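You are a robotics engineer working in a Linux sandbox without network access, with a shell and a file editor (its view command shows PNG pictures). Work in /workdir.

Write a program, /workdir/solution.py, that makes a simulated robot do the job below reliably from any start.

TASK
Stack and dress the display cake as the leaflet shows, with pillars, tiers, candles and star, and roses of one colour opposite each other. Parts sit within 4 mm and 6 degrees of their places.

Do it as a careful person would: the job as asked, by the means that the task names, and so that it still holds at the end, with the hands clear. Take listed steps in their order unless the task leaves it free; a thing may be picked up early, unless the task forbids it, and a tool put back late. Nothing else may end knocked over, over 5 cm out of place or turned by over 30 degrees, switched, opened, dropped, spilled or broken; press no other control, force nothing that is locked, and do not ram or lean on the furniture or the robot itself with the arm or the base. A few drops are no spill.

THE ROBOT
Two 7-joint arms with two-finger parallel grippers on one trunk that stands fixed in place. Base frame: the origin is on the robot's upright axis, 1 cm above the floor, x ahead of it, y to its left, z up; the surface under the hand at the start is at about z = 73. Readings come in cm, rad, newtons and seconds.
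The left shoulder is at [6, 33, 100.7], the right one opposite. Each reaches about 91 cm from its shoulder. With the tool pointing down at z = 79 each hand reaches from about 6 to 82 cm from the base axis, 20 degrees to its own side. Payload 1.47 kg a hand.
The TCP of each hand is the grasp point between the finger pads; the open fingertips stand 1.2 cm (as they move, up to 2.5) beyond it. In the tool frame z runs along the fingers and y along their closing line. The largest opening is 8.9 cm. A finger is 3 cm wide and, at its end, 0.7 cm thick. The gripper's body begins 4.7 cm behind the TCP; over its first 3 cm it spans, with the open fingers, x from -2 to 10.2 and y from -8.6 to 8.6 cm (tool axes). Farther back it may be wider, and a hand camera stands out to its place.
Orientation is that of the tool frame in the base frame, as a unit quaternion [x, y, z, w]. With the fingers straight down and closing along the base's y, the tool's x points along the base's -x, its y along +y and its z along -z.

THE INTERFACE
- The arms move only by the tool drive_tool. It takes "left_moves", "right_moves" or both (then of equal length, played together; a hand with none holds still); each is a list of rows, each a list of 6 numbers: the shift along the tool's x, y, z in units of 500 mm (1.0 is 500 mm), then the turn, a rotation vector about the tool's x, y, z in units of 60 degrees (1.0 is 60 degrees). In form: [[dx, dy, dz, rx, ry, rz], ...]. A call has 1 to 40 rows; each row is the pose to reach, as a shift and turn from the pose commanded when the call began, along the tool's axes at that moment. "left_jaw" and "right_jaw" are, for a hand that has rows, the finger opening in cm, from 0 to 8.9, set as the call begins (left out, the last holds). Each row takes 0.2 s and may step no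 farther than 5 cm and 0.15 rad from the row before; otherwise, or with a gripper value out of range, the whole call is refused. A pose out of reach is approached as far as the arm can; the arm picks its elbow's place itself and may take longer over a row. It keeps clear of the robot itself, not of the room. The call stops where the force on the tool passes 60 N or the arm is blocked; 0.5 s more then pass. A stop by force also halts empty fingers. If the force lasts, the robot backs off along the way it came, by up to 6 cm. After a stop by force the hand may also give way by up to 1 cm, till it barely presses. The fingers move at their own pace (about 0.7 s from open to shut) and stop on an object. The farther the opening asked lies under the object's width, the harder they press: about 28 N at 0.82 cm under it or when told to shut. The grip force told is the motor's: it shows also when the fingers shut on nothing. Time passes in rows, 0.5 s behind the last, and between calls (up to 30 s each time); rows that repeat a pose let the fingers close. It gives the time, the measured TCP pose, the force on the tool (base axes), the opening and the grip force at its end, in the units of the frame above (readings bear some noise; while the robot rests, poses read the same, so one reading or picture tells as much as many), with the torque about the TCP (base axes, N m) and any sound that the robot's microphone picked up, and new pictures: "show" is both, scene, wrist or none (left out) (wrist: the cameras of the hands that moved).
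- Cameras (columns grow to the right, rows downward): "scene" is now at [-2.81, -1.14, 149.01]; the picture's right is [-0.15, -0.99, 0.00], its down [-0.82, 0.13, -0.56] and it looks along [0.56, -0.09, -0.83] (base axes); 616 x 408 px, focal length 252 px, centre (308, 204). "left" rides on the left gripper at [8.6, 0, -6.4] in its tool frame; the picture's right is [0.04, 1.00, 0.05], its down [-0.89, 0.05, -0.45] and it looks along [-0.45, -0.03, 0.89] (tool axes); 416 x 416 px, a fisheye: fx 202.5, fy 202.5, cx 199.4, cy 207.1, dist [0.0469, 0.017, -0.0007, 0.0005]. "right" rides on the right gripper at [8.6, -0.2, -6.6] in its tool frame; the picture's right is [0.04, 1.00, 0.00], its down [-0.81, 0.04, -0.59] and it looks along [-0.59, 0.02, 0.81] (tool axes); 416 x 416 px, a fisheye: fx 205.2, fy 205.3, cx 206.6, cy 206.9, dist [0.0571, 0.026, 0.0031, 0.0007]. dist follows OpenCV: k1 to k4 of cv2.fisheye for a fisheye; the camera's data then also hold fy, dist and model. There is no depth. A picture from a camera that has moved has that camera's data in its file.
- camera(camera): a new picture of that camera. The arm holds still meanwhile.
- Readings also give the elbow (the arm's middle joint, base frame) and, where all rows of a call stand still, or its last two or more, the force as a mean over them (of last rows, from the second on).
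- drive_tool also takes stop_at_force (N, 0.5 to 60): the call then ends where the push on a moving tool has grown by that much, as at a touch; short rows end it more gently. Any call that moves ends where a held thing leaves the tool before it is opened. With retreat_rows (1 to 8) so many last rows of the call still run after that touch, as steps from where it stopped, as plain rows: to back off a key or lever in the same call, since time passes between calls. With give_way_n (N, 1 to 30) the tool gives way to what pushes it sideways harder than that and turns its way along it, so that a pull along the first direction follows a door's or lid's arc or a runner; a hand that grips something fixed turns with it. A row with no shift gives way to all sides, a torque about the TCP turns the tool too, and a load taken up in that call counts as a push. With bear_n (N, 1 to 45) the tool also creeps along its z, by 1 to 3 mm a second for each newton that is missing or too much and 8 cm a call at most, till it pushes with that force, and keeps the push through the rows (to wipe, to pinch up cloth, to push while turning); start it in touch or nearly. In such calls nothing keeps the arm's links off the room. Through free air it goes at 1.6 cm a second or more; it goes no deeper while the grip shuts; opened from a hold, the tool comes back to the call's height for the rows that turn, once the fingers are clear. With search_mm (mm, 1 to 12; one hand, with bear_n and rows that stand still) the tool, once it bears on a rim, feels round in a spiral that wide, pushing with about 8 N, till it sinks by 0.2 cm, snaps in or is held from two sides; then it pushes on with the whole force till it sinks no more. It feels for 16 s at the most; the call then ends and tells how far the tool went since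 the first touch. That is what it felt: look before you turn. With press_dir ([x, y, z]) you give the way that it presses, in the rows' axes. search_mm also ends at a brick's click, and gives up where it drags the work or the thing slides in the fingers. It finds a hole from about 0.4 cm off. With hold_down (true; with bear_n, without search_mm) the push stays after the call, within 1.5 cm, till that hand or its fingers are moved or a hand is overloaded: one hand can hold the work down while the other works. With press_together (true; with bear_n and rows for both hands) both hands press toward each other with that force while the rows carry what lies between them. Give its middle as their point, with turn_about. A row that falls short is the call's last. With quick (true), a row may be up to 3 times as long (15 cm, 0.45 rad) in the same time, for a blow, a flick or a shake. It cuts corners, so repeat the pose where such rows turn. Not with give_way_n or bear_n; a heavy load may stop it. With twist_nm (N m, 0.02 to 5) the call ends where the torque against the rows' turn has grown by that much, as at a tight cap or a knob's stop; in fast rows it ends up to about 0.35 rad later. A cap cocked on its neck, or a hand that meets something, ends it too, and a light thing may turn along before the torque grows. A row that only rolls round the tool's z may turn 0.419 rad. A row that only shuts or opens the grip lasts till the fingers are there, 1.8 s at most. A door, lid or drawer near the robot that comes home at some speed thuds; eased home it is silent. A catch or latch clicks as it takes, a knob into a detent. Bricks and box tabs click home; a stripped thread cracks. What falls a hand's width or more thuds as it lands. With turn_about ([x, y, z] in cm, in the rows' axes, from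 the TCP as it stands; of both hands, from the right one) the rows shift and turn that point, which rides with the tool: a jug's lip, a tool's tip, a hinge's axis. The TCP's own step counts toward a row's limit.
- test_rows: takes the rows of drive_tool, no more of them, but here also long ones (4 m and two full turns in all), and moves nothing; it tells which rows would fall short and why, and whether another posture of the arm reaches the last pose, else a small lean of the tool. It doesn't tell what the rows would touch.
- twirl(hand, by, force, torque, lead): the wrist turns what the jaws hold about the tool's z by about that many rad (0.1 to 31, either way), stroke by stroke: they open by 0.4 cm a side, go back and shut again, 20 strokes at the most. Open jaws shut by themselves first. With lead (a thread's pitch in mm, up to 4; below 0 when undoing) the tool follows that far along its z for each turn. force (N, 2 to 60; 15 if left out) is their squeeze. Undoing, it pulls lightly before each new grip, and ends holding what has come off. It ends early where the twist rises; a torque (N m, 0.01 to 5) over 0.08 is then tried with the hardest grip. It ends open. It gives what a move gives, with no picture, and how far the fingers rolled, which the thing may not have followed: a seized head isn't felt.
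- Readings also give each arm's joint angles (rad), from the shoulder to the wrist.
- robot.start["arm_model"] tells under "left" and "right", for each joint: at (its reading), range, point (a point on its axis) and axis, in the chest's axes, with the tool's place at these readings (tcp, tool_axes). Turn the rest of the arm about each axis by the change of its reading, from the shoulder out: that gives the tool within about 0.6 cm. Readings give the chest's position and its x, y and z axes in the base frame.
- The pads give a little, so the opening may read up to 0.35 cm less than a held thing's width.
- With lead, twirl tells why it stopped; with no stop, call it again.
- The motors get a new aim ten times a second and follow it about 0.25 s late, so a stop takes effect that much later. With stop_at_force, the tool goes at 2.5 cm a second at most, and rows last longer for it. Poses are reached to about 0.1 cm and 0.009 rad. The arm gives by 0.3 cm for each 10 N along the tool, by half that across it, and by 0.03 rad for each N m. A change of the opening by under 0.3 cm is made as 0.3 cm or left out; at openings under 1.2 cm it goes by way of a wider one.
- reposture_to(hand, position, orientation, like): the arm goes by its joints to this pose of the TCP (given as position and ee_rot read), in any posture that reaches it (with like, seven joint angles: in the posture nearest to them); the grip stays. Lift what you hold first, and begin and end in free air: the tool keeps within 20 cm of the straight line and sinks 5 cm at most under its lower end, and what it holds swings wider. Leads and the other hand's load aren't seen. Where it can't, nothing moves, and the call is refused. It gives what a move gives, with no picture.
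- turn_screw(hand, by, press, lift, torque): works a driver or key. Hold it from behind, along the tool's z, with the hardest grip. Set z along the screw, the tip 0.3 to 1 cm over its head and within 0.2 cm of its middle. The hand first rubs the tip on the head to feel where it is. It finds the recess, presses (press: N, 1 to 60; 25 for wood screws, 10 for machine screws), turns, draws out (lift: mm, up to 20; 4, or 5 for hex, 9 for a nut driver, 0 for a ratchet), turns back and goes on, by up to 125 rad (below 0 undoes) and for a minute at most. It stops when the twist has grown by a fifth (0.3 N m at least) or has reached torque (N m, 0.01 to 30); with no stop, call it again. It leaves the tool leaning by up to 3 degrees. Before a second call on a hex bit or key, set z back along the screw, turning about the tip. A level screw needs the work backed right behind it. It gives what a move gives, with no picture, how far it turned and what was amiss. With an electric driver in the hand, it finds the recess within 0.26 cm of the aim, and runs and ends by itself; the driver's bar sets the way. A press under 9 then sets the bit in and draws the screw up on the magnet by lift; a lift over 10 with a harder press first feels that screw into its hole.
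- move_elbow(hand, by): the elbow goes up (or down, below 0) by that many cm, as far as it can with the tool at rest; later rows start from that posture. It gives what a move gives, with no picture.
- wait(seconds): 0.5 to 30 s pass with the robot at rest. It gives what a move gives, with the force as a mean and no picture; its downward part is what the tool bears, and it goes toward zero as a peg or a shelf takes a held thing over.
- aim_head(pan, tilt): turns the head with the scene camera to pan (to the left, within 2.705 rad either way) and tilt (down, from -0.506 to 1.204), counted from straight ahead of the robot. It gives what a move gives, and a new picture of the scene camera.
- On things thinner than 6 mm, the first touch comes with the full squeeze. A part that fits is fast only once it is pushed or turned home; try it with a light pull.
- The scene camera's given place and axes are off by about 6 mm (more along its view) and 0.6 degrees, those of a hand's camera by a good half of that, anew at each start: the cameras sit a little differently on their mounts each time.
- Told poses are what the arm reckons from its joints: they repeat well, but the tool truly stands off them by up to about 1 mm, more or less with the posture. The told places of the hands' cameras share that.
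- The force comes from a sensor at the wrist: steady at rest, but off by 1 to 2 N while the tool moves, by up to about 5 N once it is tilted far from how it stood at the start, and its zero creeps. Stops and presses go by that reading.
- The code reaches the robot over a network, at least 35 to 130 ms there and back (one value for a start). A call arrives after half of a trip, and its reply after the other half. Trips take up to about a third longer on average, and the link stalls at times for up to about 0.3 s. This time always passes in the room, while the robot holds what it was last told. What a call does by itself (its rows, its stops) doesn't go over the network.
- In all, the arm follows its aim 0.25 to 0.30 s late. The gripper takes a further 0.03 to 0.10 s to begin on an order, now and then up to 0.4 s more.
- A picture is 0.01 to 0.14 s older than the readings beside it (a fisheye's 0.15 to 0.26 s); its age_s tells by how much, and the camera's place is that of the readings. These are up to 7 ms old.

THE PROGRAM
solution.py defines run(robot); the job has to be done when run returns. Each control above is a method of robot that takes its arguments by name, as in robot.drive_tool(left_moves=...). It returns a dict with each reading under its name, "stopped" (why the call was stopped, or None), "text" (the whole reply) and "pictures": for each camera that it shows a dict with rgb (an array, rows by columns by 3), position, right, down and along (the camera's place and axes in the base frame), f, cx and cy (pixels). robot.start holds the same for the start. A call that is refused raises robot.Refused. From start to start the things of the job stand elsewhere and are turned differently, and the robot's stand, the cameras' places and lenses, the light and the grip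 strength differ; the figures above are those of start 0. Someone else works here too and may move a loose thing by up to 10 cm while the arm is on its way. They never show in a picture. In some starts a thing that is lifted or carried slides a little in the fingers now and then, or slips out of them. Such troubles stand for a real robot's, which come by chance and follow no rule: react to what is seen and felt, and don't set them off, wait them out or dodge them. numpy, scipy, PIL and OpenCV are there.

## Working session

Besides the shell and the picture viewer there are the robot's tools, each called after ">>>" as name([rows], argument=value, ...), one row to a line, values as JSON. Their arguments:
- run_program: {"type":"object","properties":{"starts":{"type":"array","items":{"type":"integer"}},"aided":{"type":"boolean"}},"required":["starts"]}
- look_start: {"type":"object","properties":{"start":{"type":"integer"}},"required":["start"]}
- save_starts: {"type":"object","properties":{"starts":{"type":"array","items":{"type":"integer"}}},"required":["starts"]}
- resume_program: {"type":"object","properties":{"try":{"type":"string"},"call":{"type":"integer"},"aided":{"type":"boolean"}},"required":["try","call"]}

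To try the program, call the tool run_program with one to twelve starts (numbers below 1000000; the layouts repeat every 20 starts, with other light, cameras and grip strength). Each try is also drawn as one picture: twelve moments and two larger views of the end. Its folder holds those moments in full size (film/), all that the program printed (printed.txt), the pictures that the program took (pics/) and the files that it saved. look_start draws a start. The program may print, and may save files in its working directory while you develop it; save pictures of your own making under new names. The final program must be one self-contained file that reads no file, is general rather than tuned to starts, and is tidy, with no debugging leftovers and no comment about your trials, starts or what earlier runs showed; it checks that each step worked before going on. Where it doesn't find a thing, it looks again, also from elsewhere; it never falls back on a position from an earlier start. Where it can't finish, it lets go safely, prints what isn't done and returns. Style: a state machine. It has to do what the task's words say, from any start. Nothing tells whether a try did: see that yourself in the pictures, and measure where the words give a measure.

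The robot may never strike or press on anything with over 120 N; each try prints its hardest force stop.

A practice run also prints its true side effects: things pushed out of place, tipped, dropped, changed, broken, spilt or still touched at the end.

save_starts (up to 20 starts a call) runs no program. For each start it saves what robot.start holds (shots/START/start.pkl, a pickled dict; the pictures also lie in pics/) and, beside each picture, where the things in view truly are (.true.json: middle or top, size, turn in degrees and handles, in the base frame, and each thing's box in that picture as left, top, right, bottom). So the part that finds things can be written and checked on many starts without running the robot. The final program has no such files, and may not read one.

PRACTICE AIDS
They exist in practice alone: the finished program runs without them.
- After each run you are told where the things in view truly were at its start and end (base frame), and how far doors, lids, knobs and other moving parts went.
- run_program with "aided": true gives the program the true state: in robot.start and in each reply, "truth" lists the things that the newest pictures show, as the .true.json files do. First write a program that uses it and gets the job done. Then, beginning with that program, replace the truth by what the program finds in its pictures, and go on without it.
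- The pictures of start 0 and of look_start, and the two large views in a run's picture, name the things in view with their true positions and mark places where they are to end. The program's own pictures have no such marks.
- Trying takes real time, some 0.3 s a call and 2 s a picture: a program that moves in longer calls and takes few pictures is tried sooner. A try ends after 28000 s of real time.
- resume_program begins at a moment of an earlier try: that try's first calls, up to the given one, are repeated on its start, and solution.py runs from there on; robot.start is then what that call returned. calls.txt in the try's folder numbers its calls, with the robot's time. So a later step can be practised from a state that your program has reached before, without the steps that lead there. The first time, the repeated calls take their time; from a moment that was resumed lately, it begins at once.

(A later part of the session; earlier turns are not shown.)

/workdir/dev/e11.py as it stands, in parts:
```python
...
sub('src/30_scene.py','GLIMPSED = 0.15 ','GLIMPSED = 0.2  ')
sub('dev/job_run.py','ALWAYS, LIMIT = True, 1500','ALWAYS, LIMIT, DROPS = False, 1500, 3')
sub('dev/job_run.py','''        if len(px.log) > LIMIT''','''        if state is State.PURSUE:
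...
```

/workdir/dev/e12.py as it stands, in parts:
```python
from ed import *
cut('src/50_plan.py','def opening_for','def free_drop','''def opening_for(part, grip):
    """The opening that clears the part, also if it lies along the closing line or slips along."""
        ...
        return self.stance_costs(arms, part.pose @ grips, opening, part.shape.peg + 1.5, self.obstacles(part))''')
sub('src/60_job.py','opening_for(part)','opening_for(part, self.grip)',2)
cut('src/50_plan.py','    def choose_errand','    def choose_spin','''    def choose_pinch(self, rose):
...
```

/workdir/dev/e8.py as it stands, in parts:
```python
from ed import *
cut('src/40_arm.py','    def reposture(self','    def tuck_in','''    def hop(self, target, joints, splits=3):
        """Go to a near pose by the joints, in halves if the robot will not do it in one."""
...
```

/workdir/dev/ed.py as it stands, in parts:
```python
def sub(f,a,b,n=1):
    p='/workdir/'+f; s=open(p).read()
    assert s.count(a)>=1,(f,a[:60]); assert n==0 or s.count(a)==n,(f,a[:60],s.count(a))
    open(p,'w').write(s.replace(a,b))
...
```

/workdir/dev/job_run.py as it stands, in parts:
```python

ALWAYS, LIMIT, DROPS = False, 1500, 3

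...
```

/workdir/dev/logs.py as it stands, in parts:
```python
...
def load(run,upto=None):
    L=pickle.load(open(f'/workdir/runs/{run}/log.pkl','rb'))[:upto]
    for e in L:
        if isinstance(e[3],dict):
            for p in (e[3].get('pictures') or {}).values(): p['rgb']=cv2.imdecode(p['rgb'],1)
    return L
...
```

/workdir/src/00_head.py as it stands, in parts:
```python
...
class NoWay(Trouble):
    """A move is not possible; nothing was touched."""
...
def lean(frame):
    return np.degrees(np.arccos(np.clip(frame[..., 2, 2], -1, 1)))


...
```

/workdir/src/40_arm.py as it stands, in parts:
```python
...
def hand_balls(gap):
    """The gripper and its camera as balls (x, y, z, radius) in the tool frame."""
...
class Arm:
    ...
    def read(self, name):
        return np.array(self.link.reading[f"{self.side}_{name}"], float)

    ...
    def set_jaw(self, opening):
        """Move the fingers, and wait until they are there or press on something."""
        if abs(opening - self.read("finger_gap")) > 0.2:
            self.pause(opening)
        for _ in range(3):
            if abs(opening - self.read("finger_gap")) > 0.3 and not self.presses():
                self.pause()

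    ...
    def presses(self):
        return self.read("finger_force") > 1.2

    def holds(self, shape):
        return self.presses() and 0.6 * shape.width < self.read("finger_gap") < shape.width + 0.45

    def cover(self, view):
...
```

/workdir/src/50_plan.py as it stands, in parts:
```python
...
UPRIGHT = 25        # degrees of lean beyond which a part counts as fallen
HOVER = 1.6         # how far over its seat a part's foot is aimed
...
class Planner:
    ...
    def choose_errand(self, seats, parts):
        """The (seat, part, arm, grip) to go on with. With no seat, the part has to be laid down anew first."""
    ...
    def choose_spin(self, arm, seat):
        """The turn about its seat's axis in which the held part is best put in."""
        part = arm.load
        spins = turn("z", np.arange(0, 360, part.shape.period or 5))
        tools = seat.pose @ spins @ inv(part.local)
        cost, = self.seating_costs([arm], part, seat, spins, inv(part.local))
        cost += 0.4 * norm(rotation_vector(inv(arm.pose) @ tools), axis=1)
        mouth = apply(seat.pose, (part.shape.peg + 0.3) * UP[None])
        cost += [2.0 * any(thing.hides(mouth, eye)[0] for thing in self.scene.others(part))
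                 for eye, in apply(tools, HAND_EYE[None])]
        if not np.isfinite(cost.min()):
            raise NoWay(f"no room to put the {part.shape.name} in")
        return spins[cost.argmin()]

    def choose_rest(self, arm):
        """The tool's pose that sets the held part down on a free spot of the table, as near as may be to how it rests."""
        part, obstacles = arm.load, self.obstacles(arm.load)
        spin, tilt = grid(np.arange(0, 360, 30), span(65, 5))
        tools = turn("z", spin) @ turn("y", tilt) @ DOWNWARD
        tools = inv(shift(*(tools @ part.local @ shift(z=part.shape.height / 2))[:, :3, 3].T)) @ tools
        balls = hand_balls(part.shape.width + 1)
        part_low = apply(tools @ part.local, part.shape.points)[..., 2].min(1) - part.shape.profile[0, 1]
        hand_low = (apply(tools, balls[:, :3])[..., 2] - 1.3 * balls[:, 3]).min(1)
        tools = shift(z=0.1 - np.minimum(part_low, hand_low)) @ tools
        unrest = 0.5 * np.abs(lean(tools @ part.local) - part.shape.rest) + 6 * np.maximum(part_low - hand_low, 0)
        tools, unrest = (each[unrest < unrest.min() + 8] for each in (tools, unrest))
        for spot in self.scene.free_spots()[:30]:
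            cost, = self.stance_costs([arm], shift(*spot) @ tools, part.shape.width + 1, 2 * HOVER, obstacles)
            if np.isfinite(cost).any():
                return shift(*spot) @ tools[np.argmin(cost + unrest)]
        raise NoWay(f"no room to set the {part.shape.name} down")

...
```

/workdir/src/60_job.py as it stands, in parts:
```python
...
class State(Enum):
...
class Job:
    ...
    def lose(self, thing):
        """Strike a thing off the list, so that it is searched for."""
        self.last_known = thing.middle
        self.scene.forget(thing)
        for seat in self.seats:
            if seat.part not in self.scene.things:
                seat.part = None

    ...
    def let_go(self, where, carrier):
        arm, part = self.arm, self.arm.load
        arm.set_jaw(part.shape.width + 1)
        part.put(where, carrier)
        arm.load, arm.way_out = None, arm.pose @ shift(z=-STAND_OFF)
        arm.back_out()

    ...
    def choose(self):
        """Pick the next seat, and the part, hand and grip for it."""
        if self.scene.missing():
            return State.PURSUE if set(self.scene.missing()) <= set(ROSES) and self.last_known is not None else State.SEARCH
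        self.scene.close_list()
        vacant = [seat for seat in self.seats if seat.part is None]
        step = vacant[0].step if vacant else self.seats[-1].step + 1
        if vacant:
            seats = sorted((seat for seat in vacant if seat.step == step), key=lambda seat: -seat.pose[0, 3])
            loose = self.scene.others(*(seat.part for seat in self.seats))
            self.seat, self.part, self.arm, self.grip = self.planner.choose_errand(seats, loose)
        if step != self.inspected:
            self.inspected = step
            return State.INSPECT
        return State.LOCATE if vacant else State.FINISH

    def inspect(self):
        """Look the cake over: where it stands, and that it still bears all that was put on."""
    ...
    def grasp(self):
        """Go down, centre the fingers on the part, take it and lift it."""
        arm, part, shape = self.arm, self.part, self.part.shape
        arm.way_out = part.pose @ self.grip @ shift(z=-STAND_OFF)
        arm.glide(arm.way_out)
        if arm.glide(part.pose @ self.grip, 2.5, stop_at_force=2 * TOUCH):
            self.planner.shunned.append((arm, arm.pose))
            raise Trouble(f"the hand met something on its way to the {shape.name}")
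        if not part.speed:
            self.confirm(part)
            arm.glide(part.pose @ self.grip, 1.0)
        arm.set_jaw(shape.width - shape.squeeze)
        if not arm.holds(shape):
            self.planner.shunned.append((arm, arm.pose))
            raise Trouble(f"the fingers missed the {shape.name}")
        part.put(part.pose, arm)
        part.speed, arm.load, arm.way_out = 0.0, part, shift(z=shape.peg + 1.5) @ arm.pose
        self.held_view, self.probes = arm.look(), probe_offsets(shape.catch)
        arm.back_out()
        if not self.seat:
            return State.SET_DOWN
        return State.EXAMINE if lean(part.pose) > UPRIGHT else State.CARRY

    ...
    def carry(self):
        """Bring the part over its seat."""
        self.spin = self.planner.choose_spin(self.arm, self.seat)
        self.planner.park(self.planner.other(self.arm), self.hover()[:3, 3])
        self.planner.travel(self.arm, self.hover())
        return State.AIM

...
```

```bash
cd /workdir && cat src/30_scene.py
```

```text
# ------------------------------------------------------------------------------------- scene

TABLE_LEVEL = 73.5                          # roughly; it is measured
WORK_CENTRE, WORK_REACH = (55, -8), 52      # the part of the table that is searched
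CLUTTER = 10.0                              # how high the things on the table stand
PUSH = 10.0                                 # how far someone else may move a thing
SEEN = 0.4                                  # the share of its outline that tells a thing is there
SURE = 0.55                                 # the same, where nothing else speaks for it
GLIMPSED = 0.2                              # how clear a patch of paint must be in a single view
HOLDERS = {"pillar": "pillar holder", "candle": "candle holder", "star": "candle holder"}


def calibrate(cake, views):
    """Set the hand cameras' mounts and colour gains from their views of the bottom tier's holes.

    Gives the pose of the tier's foot and the scale of the kit.
    """
    shape = cake.shape
    views = [view for view in views if Outline(shape, cake.pose, view, []).on_hole.sum() > shape.on_hole.sum() / 2]
    foot = scan(shape, shift(*grid(span(1.5, 0.5), span(1.5, 0.5), span(1.5, 0.5))) @ cake.pose, views, [], 0.5)
    foot = hole_turn(shape, fit(shape, foot, views, [], np.array([1, 1, 1, 0, 0, 0])), views, [])
    deck = foot @ shift(z=shape.deck)
    cameras = list({view.camera.name: view.camera for view in views}.values())
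    seen = []
    for view in views:
        where = scan(shape, shift(*grid(span(0.8, 0.2), span(0.8, 0.2))) @ foot, [view], [], 0.2)
        where = fit(shape, where, [view], [], np.array([0.5, 0.5, 0.5, 0.01, 0.01, 0.03]), deck)
        for outline in outlines(shape, where, [view], []):
            outline.match(where, 1.5)
            outline.trust *= outline.on_hole
            seen.append(outline)

    def errors(trial):
        turning, growth, own = trial[0], trial[1], trial[2:].reshape(len(cameras), 9)
        sized = turn("z", turning) @ np.diag([1 + growth] * 3 + [1]) @ shift(z=-shape.deck)
        result = [own[:, :3].ravel() / 0.4, own[:, 3:6].ravel() / 0.01]
        for camera, values in zip(cameras, own):
            camera.mount = twist(values[:6])
            place = shift(*values[6:]) @ deck @ sized
            result += [outline.misfit(place) for outline in seen if outline.view.camera is camera]
        return np.concatenate(result)

    best = least_squares(errors, np.zeros(2 + 9 * len(cameras)), method="lm")
    if best.cost > 0.15 * sum(outline.trust.sum() for outline in seen):
        raise Trouble("the views of the bottom tier do not agree")
    scale = shape.scale * (1 + best.x[1])
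    deck = shift(*best.x[2:].reshape(-1, 9)[:, 6:].mean(0)) @ deck @ turn("z", best.x[0])
    return deck @ shift(z=-KINDS[shape.name].deck * scale), scale


def balance(cake, views):
    """Take out each camera's colour cast, by the icing on the bottom tier."""
    spots = apply(cake.pose, np.vstack([ring(radius * cake.shape.scale, 24, cake.shape.deck) for radius in (2, 5.5)]))
    for camera in {view.camera.name: view.camera for view in views}.values():
        camera.gains = np.ones(3)
        colours = np.vstack([view.sample(view.project(spots)[None])[0][view.shows(view.project(spots))]
                             for view in views if view.camera is camera])
        if len(colours) > 20:
            unclipped = colours[colours.max(1) <= max(0.9, np.percentile(colours.max(1), 15))]
            gains = np.array(ICING) / np.median(unit(unclipped), 0)
            camera.gains = gains / gains.mean()


def find_cake(views):
    """The bottom tier, roughly, from afar."""
    offsets, options = shift(*grid(span(3, 0.6), span(1.8, 0.6), span(1.8, 0.6))), []
    nominal = Shape("bottom tier", 1.0)
    spots, _ = blobs("cream", nominal.girth, TABLE_LEVEL + nominal.deck, views, WORK_CENTRE, WORK_REACH)
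    for x, y, _ in spots[:4]:
        balance(Thing(nominal, shift(x, y, TABLE_LEVEL)), views)
        for scale in 1 + span(0.08, 0.04):
            shape = Shape(nominal.name, scale)
            where = scan(shape, offsets @ shift(x, y, TABLE_LEVEL), views, [], 0.5)
            where = fit(shape, where, views, [], np.array([1, 1, 0.7, 0, 0, 0]))
            options.append((agreement(shape, where[None], views, [], 0.5)[0], Thing(shape, where)))
    return best_of(options, 0.35, "the bottom tier")


def find_leaflet(poses, views, cake, slack):
    """The leaflet, of whatever width, near one of the poses."""
    options = []
    for width in np.arange(37, 49, 2.5 * slack):
        card = Leaflet(width)
        where = fit(card, scan(card, poses, views, [cake], slack), views, [cake], np.array([1, 1, 0.3, 0, 0.01, 0.05]))
        options.append((agreement(card, where[None], views, [cake], slack / 2)[0], Thing(card, where)))
    return best_of(options, 0.35, "the leaflet")


def read_leaflet(leaflet, views, blockers):
    """The roses that the plan has left and right, in line with the star, and the other ones."""
    spots, hues = apply(leaflet.pose, leaflet.shape.roses), [[], []]
    for view in views:
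        pixels = view.project(spots)
        seen = view.shows(pixels) & (unit(view.eye - spots) @ leaflet.pose[:3, :3] @ leaflet.shape.front > 0.3)
        for blocker in blockers:
            seen &= ~blocker.hides(spots.reshape(-1, 3), view.eye).reshape(seen.shape)
        redness = np.log(view.sample(pixels) + 0.02) @ (1, -2, 1)
        for i in range(4):
            hues[i % 2].extend(redness[i, seen[i]])
    difference = np.median(hues[0]) - np.median(hues[1]) if all(hues) else 0
    if abs(difference) < 0.15:
        raise Trouble("the leaflet's plan cannot be read")
    return ROSES if difference > 0 else ROSES[::-1]


def find_wall(views, level):
    """A frame on the table's right edge, where the wall begins; its y points into the room."""
    y, angle = grid(np.arange(-70, -42, 0.4), span(15, 1))
    frames = shift(WORK_CENTRE[0], y, level) @ turn("z", angle)
    line, score = span(24, 1)[:, None] * (1, 0, 0), 0.0
    for view in views:
        table, wall = (view.project(apply(frames, line + (0, aside, 0))) for aside in (1.5, -3))
        rise = np.log((view.sample(wall)[..., 2] + 0.04) / (view.sample(table)[..., 2] + 0.04))
        score += (rise.clip(-0.8, 0.8) * view.shows(table) * view.shows(wall)).mean(1)
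    return frames[np.argmax(score + 0.01 * y)]


def best_of(options, least, what):
    score, best = max(options, key=lambda option: option[0], default=(0, None))
    if score < least:
        raise Trouble(f"{what} is not to be seen")
    return best


class Scene:
    """What is known of the table: the kit's things, and the fixtures to keep clear of."""

    def __init__(self, shoulders):
        self.things, self.shapes = [], {}
        self.haunts = []                # where lost things may stand
        self.area = None                # an outline within which there is table for sure
        self.table = Thing(Solid((200, 200, 0, -100, 0)), shift(z=TABLE_LEVEL))
        self.cake = self.leaflet = self.wall = None
        self.known_to = -100.0          # left of this y the table may bear things that are not listed
        self.trunk = [Thing(Solid((0, 0, 9, 0, z - 6)), shift(x, y)) for x, y, z in shoulders]
        self.trunk.append(Thing(Solid((0, 0, 8, 0, 150)), shift(-8)))

    @property
    def level(self):
        return self.table.pose[2, 3]

    @property
    def fixtures(self):
        unknown = Thing(Solid((200, 100, 0, -100, CLUTTER)), shift(y=self.known_to + 100), self.table)
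        result = [*self.trunk, *self.haunts, self.table, unknown]
        if self.leaflet:
            rear, = apply(inv(self.wall) @ self.leaflet.pose, self.leaflet.shape.extent[None] * (1, 0.5, 0))
            result += [self.leaflet, Thing(Solid((200, 50, 0, 0, 300)), self.wall @ shift(y=-50, z=-100)),
                       Thing(Solid((50, 200, 0, 0, 300)), self.wall @ shift(rear[0] + 50, z=-100))]
        return result

    def others(self, *left_out):
        return [thing for thing in self.things if thing not in left_out]

    def of_kind(self, name):
        return [thing for thing in self.things if thing.shape.name == name]

    def missing(self):
        return [name for name, kind in KINDS.items() if len(self.of_kind(name)) < kind.count]

    def outline_room(self, views):
        """Find the bottom tier, the leaflet and the wall from afar."""
        cake = find_cake(views)
        balance(cake, views)
        x, y, angle = grid(np.arange(10, 38), np.arange(-42, -5), span(18, 3))
        self.leaflet = find_leaflet(shift(*cake.pose[:3, 3]) @ shift(x, y, LEAFLET_FOOT) @ turn("z", angle),
                                    views, cake, 0.7)
        self.cake, self.things, self.table.local = cake, [cake], shift(z=cake.pose[2, 3])
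        self.wall = find_wall(views, self.level)

    def measure(self, views):
        """From close views of the bottom tier: the cameras, the kit's scale and the table's level."""
        balance(self.cake, views)
        for _ in range(2):
            where, scale = calibrate(self.cake, views)
            self.shapes = {name: Shape(name, scale) for name in KINDS}
            self.cake.shape, self.cake.local, self.table.local = self.shapes["bottom tier"], where, shift(z=where[2, 3])
        if any(absent(self.cake, [view], []) for view in views if view.eye[2] > self.cake.middle[2]):
            raise Trouble("the bottom tier has been moved")
        x, y, angle = grid(span(3, 0.5), span(3, 0.5), span(3, 1.5))
        poses = shift(x, y, self.level + LEAFLET_FOOT - self.leaflet.pose[2, 3]) @ self.leaflet.pose @ turn("z", angle)
        self.leaflet = find_leaflet(poses, views, self.cake, 0.4)

    def vacant(self, points, room):
        """Which points have that much room from every known thing."""
        return np.min([thing.distance(points) for thing in self.things + [self.leaflet]], 0) > room

    def standing(self, shape, views):
        """Sightings (score, pose, carrier) of a shape that stands on the table."""
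        spots, _ = blobs(shape.paint, shape.girth, self.level + shape.body, views, WORK_CENTRE, WORK_REACH)
        for x, y, _ in spots[self.vacant(spots, 0.8 * shape.girth)][:6]:
            where = shift(x, y, self.level)
            if not shape.block.any():
                where, _ = located(shape, where, views, self.things, 0.4 * shape.girth)
            where, score = located(shape, turned_to_fit(shape, where, views, self.things), views, self.things, 0.5)
            yield score, where, None

    def slotted(self, shape, views):
        """Sightings of a shape that stands in a hole of its holder."""
        for holder in self.of_kind(HOLDERS[shape.name]):
            for centre, _ in holder.shape.holes:
                where = holder.pose @ shift(*centre) @ shift(z=-shape.peg)
                if self.vacant(Thing(shape, where).middle[None], 1.0)[0]:
                    where, score = located(shape, turned_to_fit(shape, where, views, self.things), views, self.things, 0)
                    yield score, where, holder

    def take_stock(self, names, views):
        """Add to the list whichever of these missing things the views show upright, on the table or in a holder."""
        for name in sorted(names, key=lambda name: -self.shapes[name].girth):
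            shape = self.shapes[name]
            sightings = list(self.slotted(shape, views) if name in HOLDERS else self.standing(shape, views))
            for score, where, carrier in sorted(sightings, key=lambda sighting: -sighting[0]):
                thing = Thing(shape, where)
                if score > SEEN and name in self.missing() and self.vacant(thing.middle[None], 0.5 * shape.girth)[0]:
                    thing.put(where, carrier)
                    self.things.append(thing)

    def close_list(self):
        """With all things found, the table between them is known to be free, and the wall to lie beyond them."""
        self.haunts = []
        room = min(apply(inv(self.wall), thing.middle[None])[0, 1] - thing.shape.girth for thing in self.things)
        self.wall = self.wall @ shift(y=min(room, 0))
        self.known_to = max(self.known_to, *(thing.middle[1] + thing.shape.girth + 2 for thing in self.things))
        if self.area is None:
            corners = [thing.pose[:2, 3] for thing in self.things + [self.leaflet]]
            self.area = cv2.convexHull(np.float32(corners))

    def free_spots(self):
        """Points on the table, well away from its edges; those with the most room first."""
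        x, y = grid(*(centre + span(WORK_REACH, 3) for centre in WORK_CENTRE))
        spots = np.array([(*spot, self.level) for spot in zip(x * 1.0, y * 1.0)
                          if cv2.pointPolygonTest(self.area, spot, True) > 2])
        standing = [thing for thing in self.things + self.fixtures if not thing.carrier and thing is not self.table]
        return spots[np.argsort(-np.min([thing.distance(spots + UP) for thing in standing], 0))]

    def glimpse(self, shape, view, near, reach):
        """The middle of a patch of the shape's paint on the table, apart from all known things; or None."""
        for thing in [thing for thing in self.things + [self.leaflet] if not thing.speed]:
            view.cover(apply(thing.pose, thing.shape.points))
        spots, scores = blobs(shape.paint, shape.girth, self.level + shape.girth, [view], near, reach)
        for spot in spots[scores > GLIMPSED][:1]:
            points = spot + shift(*grid(*[span(2 * shape.girth, 0.05)] * 2))[:, :3, 3]
            pixels = view.project(points)
            return np.average(points, 0, view.shows(pixels) * likeness(view.sample(pixels[None])[0], PAINTS[shape.paint]))
        return None

    def suspects(self, name, views, near):
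        """Points on the table, or on what stands on it, where a fallen part may be; the likeliest first."""
        shape, found = self.shapes[name], []
        floors = [(self.level, WORK_CENTRE, WORK_REACH)]
        floors += [(thing.pose[2, 3] + thing.shape.deck, thing.middle, thing.shape.radius + 1)
                   for thing in self.things if thing.shape.girth > 2]
        for level, centre, reach in floors:
            spots, scores = blobs(shape.paint, shape.girth, level + shape.girth, views, centre, reach)
            scores = scores / (25 + norm((spots - near)[:, :2], axis=1))
            found += [pair for pair, free in zip(zip(scores, spots), self.vacant(spots, 0.1)) if free]
        spots = []
        for _, spot in sorted(found, key=lambda pair: -pair[0]):
            if all(norm(spot - other) > shape.height / 3 for other in spots):
                spots.append(spot)
        return spots

    def pick_out(self, name, spot, views):
        """Add a part to the list if these close views show it near the spot, however it lies."""
        shape = self.shapes[name]
        spots, _ = blobs(shape.paint, shape.girth, spot[2], views, spot, 3)
        for spot in spots[self.vacant(spots, 0.1)][:1]:
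            where, score = tumbled(shape, spot, views, self.things)
            if lean(where) < 6:
                where, score = located(shape, turned_to_fit(shape, shift(*where[:3, 3]), views, self.things),
                                       views, self.things, 0.2)
            if score > SURE and self.vacant(Thing(shape, where).middle[None], 0.3 * shape.girth)[0]:
                self.things.append(Thing(shape, where))
                return True
        return False

    def forget(self, thing):
        """Strike a thing and its riders off the list, but keep clear of where they may be."""
        for rider in [each for each in self.things if each.carrier is thing]:
            self.forget(rider)
        self.things.remove(thing)
        if not isinstance(thing.carrier, Arm):
            reach = thing.shape.radius + (PUSH if thing.carrier is None else 0)
            top = apply(thing.pose, thing.shape.points)[:, 2].max()
            self.haunts.append(Thing(Solid((0, 0, reach, self.level, top)), shift(*thing.middle[:2])))

    def track(self, thing, views):
        """Bring a thing's pose up to date; false if the views do not show it where it was."""
        where, score = located(thing.shape, thing.pose, views, self.others(thing), 0.5)
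        if score > SEEN:
            thing.put(where, thing.carrier)
        return score > SEEN

    def follow_cake(self, views):
        """Bring the cake's pose up to date, also if it has been pushed some way."""
        cake = self.cake
        if not self.track(cake, views):
            where = scan(cake.shape, shift(*grid(*[span(PUSH + 2, 0.6)] * 2)) @ cake.pose, views, [], 0.5)
            where, score = located(cake.shape, where, views, [], 0.6)
            if score < SEEN / 2:
                raise Trouble("the cake is not to be seen")
            cake.local = where
            cake.local = turned_to_fit(cake.shape, where, views, self.others(cake))
            self.track(cake, views)
```

```bash
cd /workdir && cat dev/ed.py dev/lab.py dev/tr.py dev/tt.py dev/t18.py dev/both.sh; ls runs 2>/dev/null | tail -5; ls
```

```text
def sub(f,a,b,n=1):
    p='/workdir/'+f; s=open(p).read()
    assert s.count(a)>=1,(f,a[:60]); assert n==0 or s.count(a)==n,(f,a[:60],s.count(a))
    open(p,'w').write(s.replace(a,b))
def cut(f,a,b,new=''):
    "replace from the start of a up to (not including) b; b None = end"
    p='/workdir/'+f; s=open(p).read(); i=s.index(a); j=len(s) if b is None else s.index(b,i+1)
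    open(p,'w').write(s[:i]+new+s[j:])
import glob, sys, time
import logs
exec(''.join(open(f).read() for f in sorted(glob.glob('/workdir/src/*.py'))))
exec(open('/workdir/dev/harness.py').read())
np.set_printoptions(precision=2,suppress=True,linewidth=170)
def get(run,upto=1000):
    L=logs.load(run,upto); cams={c:Camera(c,np.eye(4),np.ones(3)) for c in('scene','left','right')}; V=[]
    for e in L:
        if e[0]=='note' and e[2]=='cams':
            for c,(m,g) in e[3]['v'].items(): cams[c].mount,cams[c].gains=m,g
    for i,tag,c,p,rd,tr in logs.shots(L):
        v=View(p,cams[c]); v.i,v.tag,v.rd,v.truth=i,tag,rd,tr
        v.tools={h:pose(rd[h+'_position'],Rotation.from_quat(rd[h+'_ee_rot']).as_matrix()) for h in('left','right')}
        if c!='scene':
            v.tool=v.tools[c]
            for hull in hand_hulls(rd[c+'_finger_gap']): v.cover(apply(v.tool,hull))
        V.append(v)
    return L,V,cams
def truths(V):
    th={}
    for v in V:
        for t in v.truth or []:
            if t['name'] in NAMES: th[(t['name'],round(t['centre'][0]/2),round(t['centre'][1]/2))]=t
    return list(th.values())
def tpose(t): return shift(*t['centre'][:2],t['foot_top_z'][0])@turn('z',t['yaw'])
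def overlay(v,items,size=400,blockers=(),crop=True,gam=0.7,mask=False):
    uv=[v.project(apply(P,Outline(sh,P,v,[b for b in blockers if norm(b.pose-P)>1e-6]).points)) for sh,P in items]; uv=np.vstack(uv) if uv else np.zeros((0,2))
    if crop and len(uv): m=(uv.max(0)+uv.min(0))/2; w=(uv.max(0)-uv.min(0)).max()*.68+8
    else: m=np.array(v.rgb.shape[1::-1])/2; w=208
    k=size/2/w*(1 if v.fisheye is None else -1)
    src=v.rgb*v.camera.gains
    if mask: src=src+(1-v.usable[...,None])*np.array([0,0,.25])
    im=cv2.warpAffine(src[...,::-1].astype(np.float32),np.array([[k,0,size/2-k*m[0]],[0,k,size/2-k*m[1]]]),(size,size),flags=cv2.INTER_CUBIC)
    im=(255*im.clip(0,1)**gam).astype(np.uint8)
    for p in size/2+k*(uv-m):
        x,y=np.round(p).astype(int)
        if 0<=x<size and 0<=y<size: im[y:y+2,x:x+2]=(0,255,0)
    cv2.putText(im,f'{v.i} {v.tag}',(3,12),0,0.4,(0,255,255),1)
    return im
SURV=['007_start0']+[f'008_start{i}' for i in range(1,13)]+[f'009_start{i}' for i in range(13,18)]+['007_start18','009_start19']
def surveyed(run):
    import pickle
    S={**pickle.load(open('scenes0.pkl','rb')),**pickle.load(open('scenes1.pkl','rb'))}
    L,V,cams=get(run); sc,c2=S[run]
    for h in cams: cams[h].mount,cams[h].gains=c2[h].mount,c2[h].gains
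    return sc,V
def state_at(L,i,after=True):
    rng=range(i,len(L)) if after else range(i,-1,-1)
    return next(L[j][3] for j in rng if L[j][0]=='note' and L[j][2]=='state')
_SH={}
def things_of(st):
    k=st['scale']
    if k not in _SH: _SH[k]={n:Shape(n,k) for n in KINDS}
    T=[Thing(_SH[k][n],P) for n,P,c in st['things']]
    return T,(T[st['part']] if st['part'] is not None else None)
def reading(L,i):
    rd={}
    for x in L[:i+1]:
        if x[0]!='note' and 'refused' not in x[3]: rd.update(x[3])
    return rd
_surveyed=surveyed
def surveyed(run):
    sc,V=_surveyed(run); sc.table=Thing(Solid((200,200,0,-100,0)),shift(z=sc.__dict__['level']))
    sc.shapes={n:Shape(n,sc.cake.shape.scale) for n in KINDS}
    for t in sc.things: t.shape=sc.shapes[t.shape.name]
    sc.haunts,sc.area=[],None; sc.close_list()
    return sc,V
"tr.py run from to : compact trace"
from lab import *
L=logs.load(sys.argv[1]); a,b=int(sys.argv[2]),int(sys.argv[3]); pat=sys.argv[4] if len(sys.argv)>4 else ''
import re
for i,(n,tag,kw,r) in enumerate(L):
    if not a<=i<=b or not re.search(pat,tag): continue
    if n=='note':
        if kw=='state' and r['part'] is not None and r['state'] in('AIM','CROSS_CHECK','INSERT','VERIFY','GRASP','LOCATE','PRESS'):
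            P=r['things'][r['part']][1]; print(i,r['state'],'->',r['next'],'part',P[:3,3],'lean',lean(P).round(1),'vs seat',(P-r['seat'])[:3,3])
        continue
    if 'refused' in r: print(i,tag,n,'REFUSED',r['refused'][:150]); continue
    if n=='camera': continue
    h=kw.get('hand') or ('left' if 'left_moves' in kw else 'right')
    print(i,tag[:14],n[:5],h[0],round(r['clock']),np.array(r[h+'_position']),'F',np.array(r.get(h+'_mean force') or r[h+'_contact_force']).round(1),'g',r[h+'_finger_gap'],r[h+'_finger_force'],(r['stopped'] or '')[:60])
"tt.py run regex : estimate vs truth for the current part at each picture"
from lab import *
import re
for run in sys.argv[1].split(','):
    L,V,cams=get(run); print('==',run)
    for v in V:
        if re.search(sys.argv[2],f'{v.i} {v.tag}'):
            st=state_at(L,v.i); T,p=things_of(st)
            if p is None: continue
            c=(p.pose@shift(z=p.shape.height/2))[:3,3]
            ts=[t for t in v.truth if NAMES.get(t['name'])==p.shape.name]
            cake=[t for t in v.truth if t['name']=='bottom cake tier']
            if ts:
                t=min(ts,key=lambda t:norm(np.array(t['centre'])-c))
                print(v.i,v.tag,st['arm'][0],'est',c,'lean',lean(p.pose).round(1),'yaw',heading(p.pose).round(1),'| true',t['centre'],t['tilt'],t['yaw'],'| cake est',T[0].pose[:2,3],heading(T[0].pose).round(1),cake and (cake[0]['centre'][:2],cake[0]['yaw']))
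from lab import *
import cam
from fake import Fake
for k in range(int(sys.argv[1]),20,2):
    sc,V=surveyed(SURV[k]); job=Job(Fake(cam.start(k),None)); sc.trunk=job.scene.trunk; job.scene=job.planner.scene=sc; pl=job.planner
    for a in job.arms: pl.park(a)
    job.seats=lay_out(sc.cake,sc.shapes,('red rose','yellow rose'),90*round((90-heading(sc.cake.pose))/90)); out=f'{k}: '; t0=time.time()
    while any(s.part is None for s in job.seats):
        try:
            job.choose(); a,p=job.arm,job.part; c=pl.choose_grip(p,job.seat)[0]; pl.park(pl.other(a),(p.pose@job.grip@shift(z=-STAND_OFF))[:3,3]); a.set_jaw(opening_for(p,job.grip))
            out+=f'{p.shape.name[0]}{a.side[0].upper()}{180-lean(job.grip):.0f}/{c:.0f} '
            pl.travel(a,p.pose@job.grip@shift(z=-STAND_OFF)); a.glide(p.pose@job.grip); a.set_jaw(p.shape.width); a.load=p; p.put(p.pose,a); a.glide(shift(z=p.shape.peg+1.5)@a.pose)
            job.carry(); a.glide(job.tool_over_seat(free_drop(p.shape,job.grip))); job.release()
        except Trouble as e: out+=str(e); break
    print(out,round(time.time()-t0),flush=True)
#!/bin/bash
cd /workdir/dev; export OMP_NUM_THREADS=1 OPENBLAS_NUM_THREADS=1; s=$1; shift
python $s 0 "$@" > o0.txt 2>&1 & python $s 1 "$@" > o1.txt 2>&1; wait; cat o0.txt o1.txt | grep -v '\^\^\^' | cut -c1-260
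021_start3
021_start35
022_start28
022_start3
022_start35
build.sh
dev
pics
runs
shots
solution.py
src
start0
tab.py
```

```bash
cd /workdir/dev && cat > e13.py <<'EOF'
from ed import *
sub('src/40_arm.py','''    def holds(self, shape):
        return self.presses() and 0.6 * shape.width < self.read("finger_gap") < shape.width + 0.45
''','''    def take(self, shape):
        """Close the fingers on a part, no harder than need be. A bloom is narrower if it is taken askew."""
        for opening in shape.width - shape.squeeze - 0.4 * np.arange(3 if shape.wobble else 1):
            self.set_jaw(opening)
            if self.presses():
                break

    def holds(self, shape):
        widest = shape.height if shape.wobble else shape.width
        return self.presses() and 0.6 * shape.width < self.read("finger_gap") < widest + 0.45

    def slack_gap(self):
        """The opening that frees the load."""
        return max(self.load.shape.width, self.read("finger_gap")) + 1
''')
sub('src/60_job.py','''        arm.set_jaw(shape.width - shape.squeeze)
''','''        arm.take(shape)
''')
sub('src/60_job.py','''        arm.set_jaw(part.shape.width + 1)
        part.put''','''        arm.set_jaw(arm.slack_gap())
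        part.put''')
sub('src/50_plan.py','''balls = hand_balls(part.shape.width + 1)''','''balls = hand_balls(arm.slack_gap())''')
sub('src/50_plan.py','''tools, part.shape.width + 1, 2 * HOVER''','''tools, arm.slack_gap(), 2 * HOVER''')
sub('src/60_job.py','''        self.spin = self.planner.choose_spin(self.arm, self.seat)
''','''        self.spin = self.planner.choose_spin(self.arm, self.seat)
        if self.spin is None:
            return State.SET_DOWN
''')
sub('src/50_plan.py','''        if not np.isfinite(cost.min()):
            raise NoWay(f"no room to put the {part.shape.name} in")
        return spins[cost.argmin()]
''','''        return spins[cost.argmin()] if np.isfinite(cost.min()) else None
''')
sub('src/50_plan.py','''in which the held part is best put in."""''','''in which the held part is best put in; None if there is no room."""''')
sub('src/60_job.py','''            self.seat, self.part, self.arm, self.grip = self.planner.choose_errand(seats, loose)
''','''            try:
                self.seat, self.part, self.arm, self.grip = self.planner.choose_errand(seats, loose)
            except NoWay:
                for fallen in [part for part in loose if lean(part.pose) > UPRIGHT]:
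                    self.lose(fallen)
                raise
''')
sub('dev/job_run.py','False, 1500, 3','False, 2500, 0')
EOF
python e13.py && ./both.sh t18.py && cd .. && ./build.sh harness job_run
```

```text
0: yR0/3 rR0/3 rR0/5 yR0/20 pL0/0 pL0/1 pL0/1 pL0/1 mL0/0 tR0/1 cR0/5 cR0/4 cR0/4 cR0/5 sR0/1  14
2: yR0/4 rR0/4 rR15/7 yR15/8 pL0/0 pL0/0 pL0/0 pL0/1 mL0/0 tL0/1 cR0/6 cR0/6 cR0/7 cR0/6 sR0/1  17
4: yR0/3 rR0/6 rR15/12 yR0/4 pL0/1 pL0/1 pL0/1 pL0/1 mL0/1 tR0/1 cR0/5 cR0/5 cR0/5 cR0/5 sR0/1  15
6: yR0/4 rR0/3 rR0/6 yR15/6 pR0/0 pR0/0 pR0/0 pR0/0 mR0/2 tR0/0 cL15/7 cL15/8 cL0/7 cL0/7 sL15/5  18
8: yR0/4 rR0/4 rR15/7 yL0/6 pL0/1 pL15/3 pL0/1 pL0/1 mR0/2 tR0/0 cR0/4 cR0/4 cR0/4 cR0/4 sR0/1  17
10: yR15/6 rR15/6 rR15/7 yR15/20 pR0/3 pR15/3 pR15/4 pR15/4 mL15/3 tL15/3 cL30/12 cR30/11 cL30/8 cL30/9 sL15/8  36
12: yR15/11 rR15/8 rR15/10 yR30/14 pL15/3 pL0/1 pL0/0 pL0/2 mL15/3 tR15/4 cR30/9 cR30/8 cR30/11 cR0/6 sR30/14  33
14: yR0/3 rR0/3 rR0/6 yL0/5 pL0/1 pR0/2 pR0/2 pL0/2 mR0/0 tR0/1 cR0/5 cL0/5 cL0/5 cL0/5 sL0/1  14
16: yR0/4 rL0/4 rR15/8 yR0/4 pR0/0 pR0/0 pR0/1 pR0/2 mL0/0 tL0/1 cL0/5 cL0/5 cL0/5 cL0/6 sL0/2  15
18: yR15/6 rR0/3 rR0/5 yR15/6 pL30/7 pL15/3 pL15/3 pL15/4 mR15/3 tR15/3 cR15/8 cR30/7 cR15/11 cR0/7 sR30/8  24
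1: yR15/6 rR0/5 rL15/10 yR15/8 pL0/1 pR0/2 pL0/1 pL0/1 mL0/1 tR0/1 cR0/5 cR0/5 cR0/5 cR0/5 sR0/2  17
3: yR0/3 rR0/4 rR15/7 yR0/4 pL0/1 pL0/1 pL0/1 pL0/1 mL0/0 tR0/0 cR0/5 cR0/5 cR0/6 cR0/5 sR0/1  15
5: yR0/5 rR0/4 rR0/6 yR30/9 pL15/3 pL0/1 pL0/1 pL0/1 mR0/2 tR0/0 cR15/8 cR0/5 cR0/6 cR0/6 sR0/2  17
7: yL0/4 rR0/4 rR15/7 yR15/8 pL0/0 pL0/0 pL0/0 pL0/1 mL0/1 tR0/2 cR0/4 cR0/4 cR0/5 cR0/5 sR0/1  16
9: yR0/4 rL0/4 rR0/5 yR0/5 pL0/0 pL0/0 pL0/0 pL0/1 mL0/0 tR0/1 cR0/6 cR0/5 cR0/5 cR0/5 sR0/2  16
11: yR0/3 rR0/3 rR0/4 yR0/4 pR0/0 pR0/0 pR0/0 pR0/0 mL0/1 tL0/2 cL0/4 cL0/4 cL0/4 cL0/4 sL0/1  14
13: yR0/9 rR0/5 rR0/6 yR30/10 pL0/0 pL0/0 pL0/0 pL0/1 mL0/0 tR0/1 cR0/5 cR0/5 cR0/5 cR0/5 sR0/1  17
15: yR0/4 rR0/3 rL0/5 yR15/8 pL0/1 pL0/1 pL0/1 pL0/1 mL0/1 tL0/1 cR0/5 cR0/5 cR0/5 cR0/6 sR0/1  16
17: yR0/8 rR0/4 rR0/4 yR15/10 pR15/6 pL30/7 pL15/3 pL15/5 mR0/1 tR0/1 cR15/5 cR15/6 cR0/4 cR0/4 sR15/6  26
19: yR0/3 rR0/4 rR15/9 yR0/4 pR0/0 pR0/0 pR0/0 pR0/0 mL0/1 tR0/1 cL15/6 cL0/5 cL15/7 cL0/6 sL15/4  17
2138 solution.py
```

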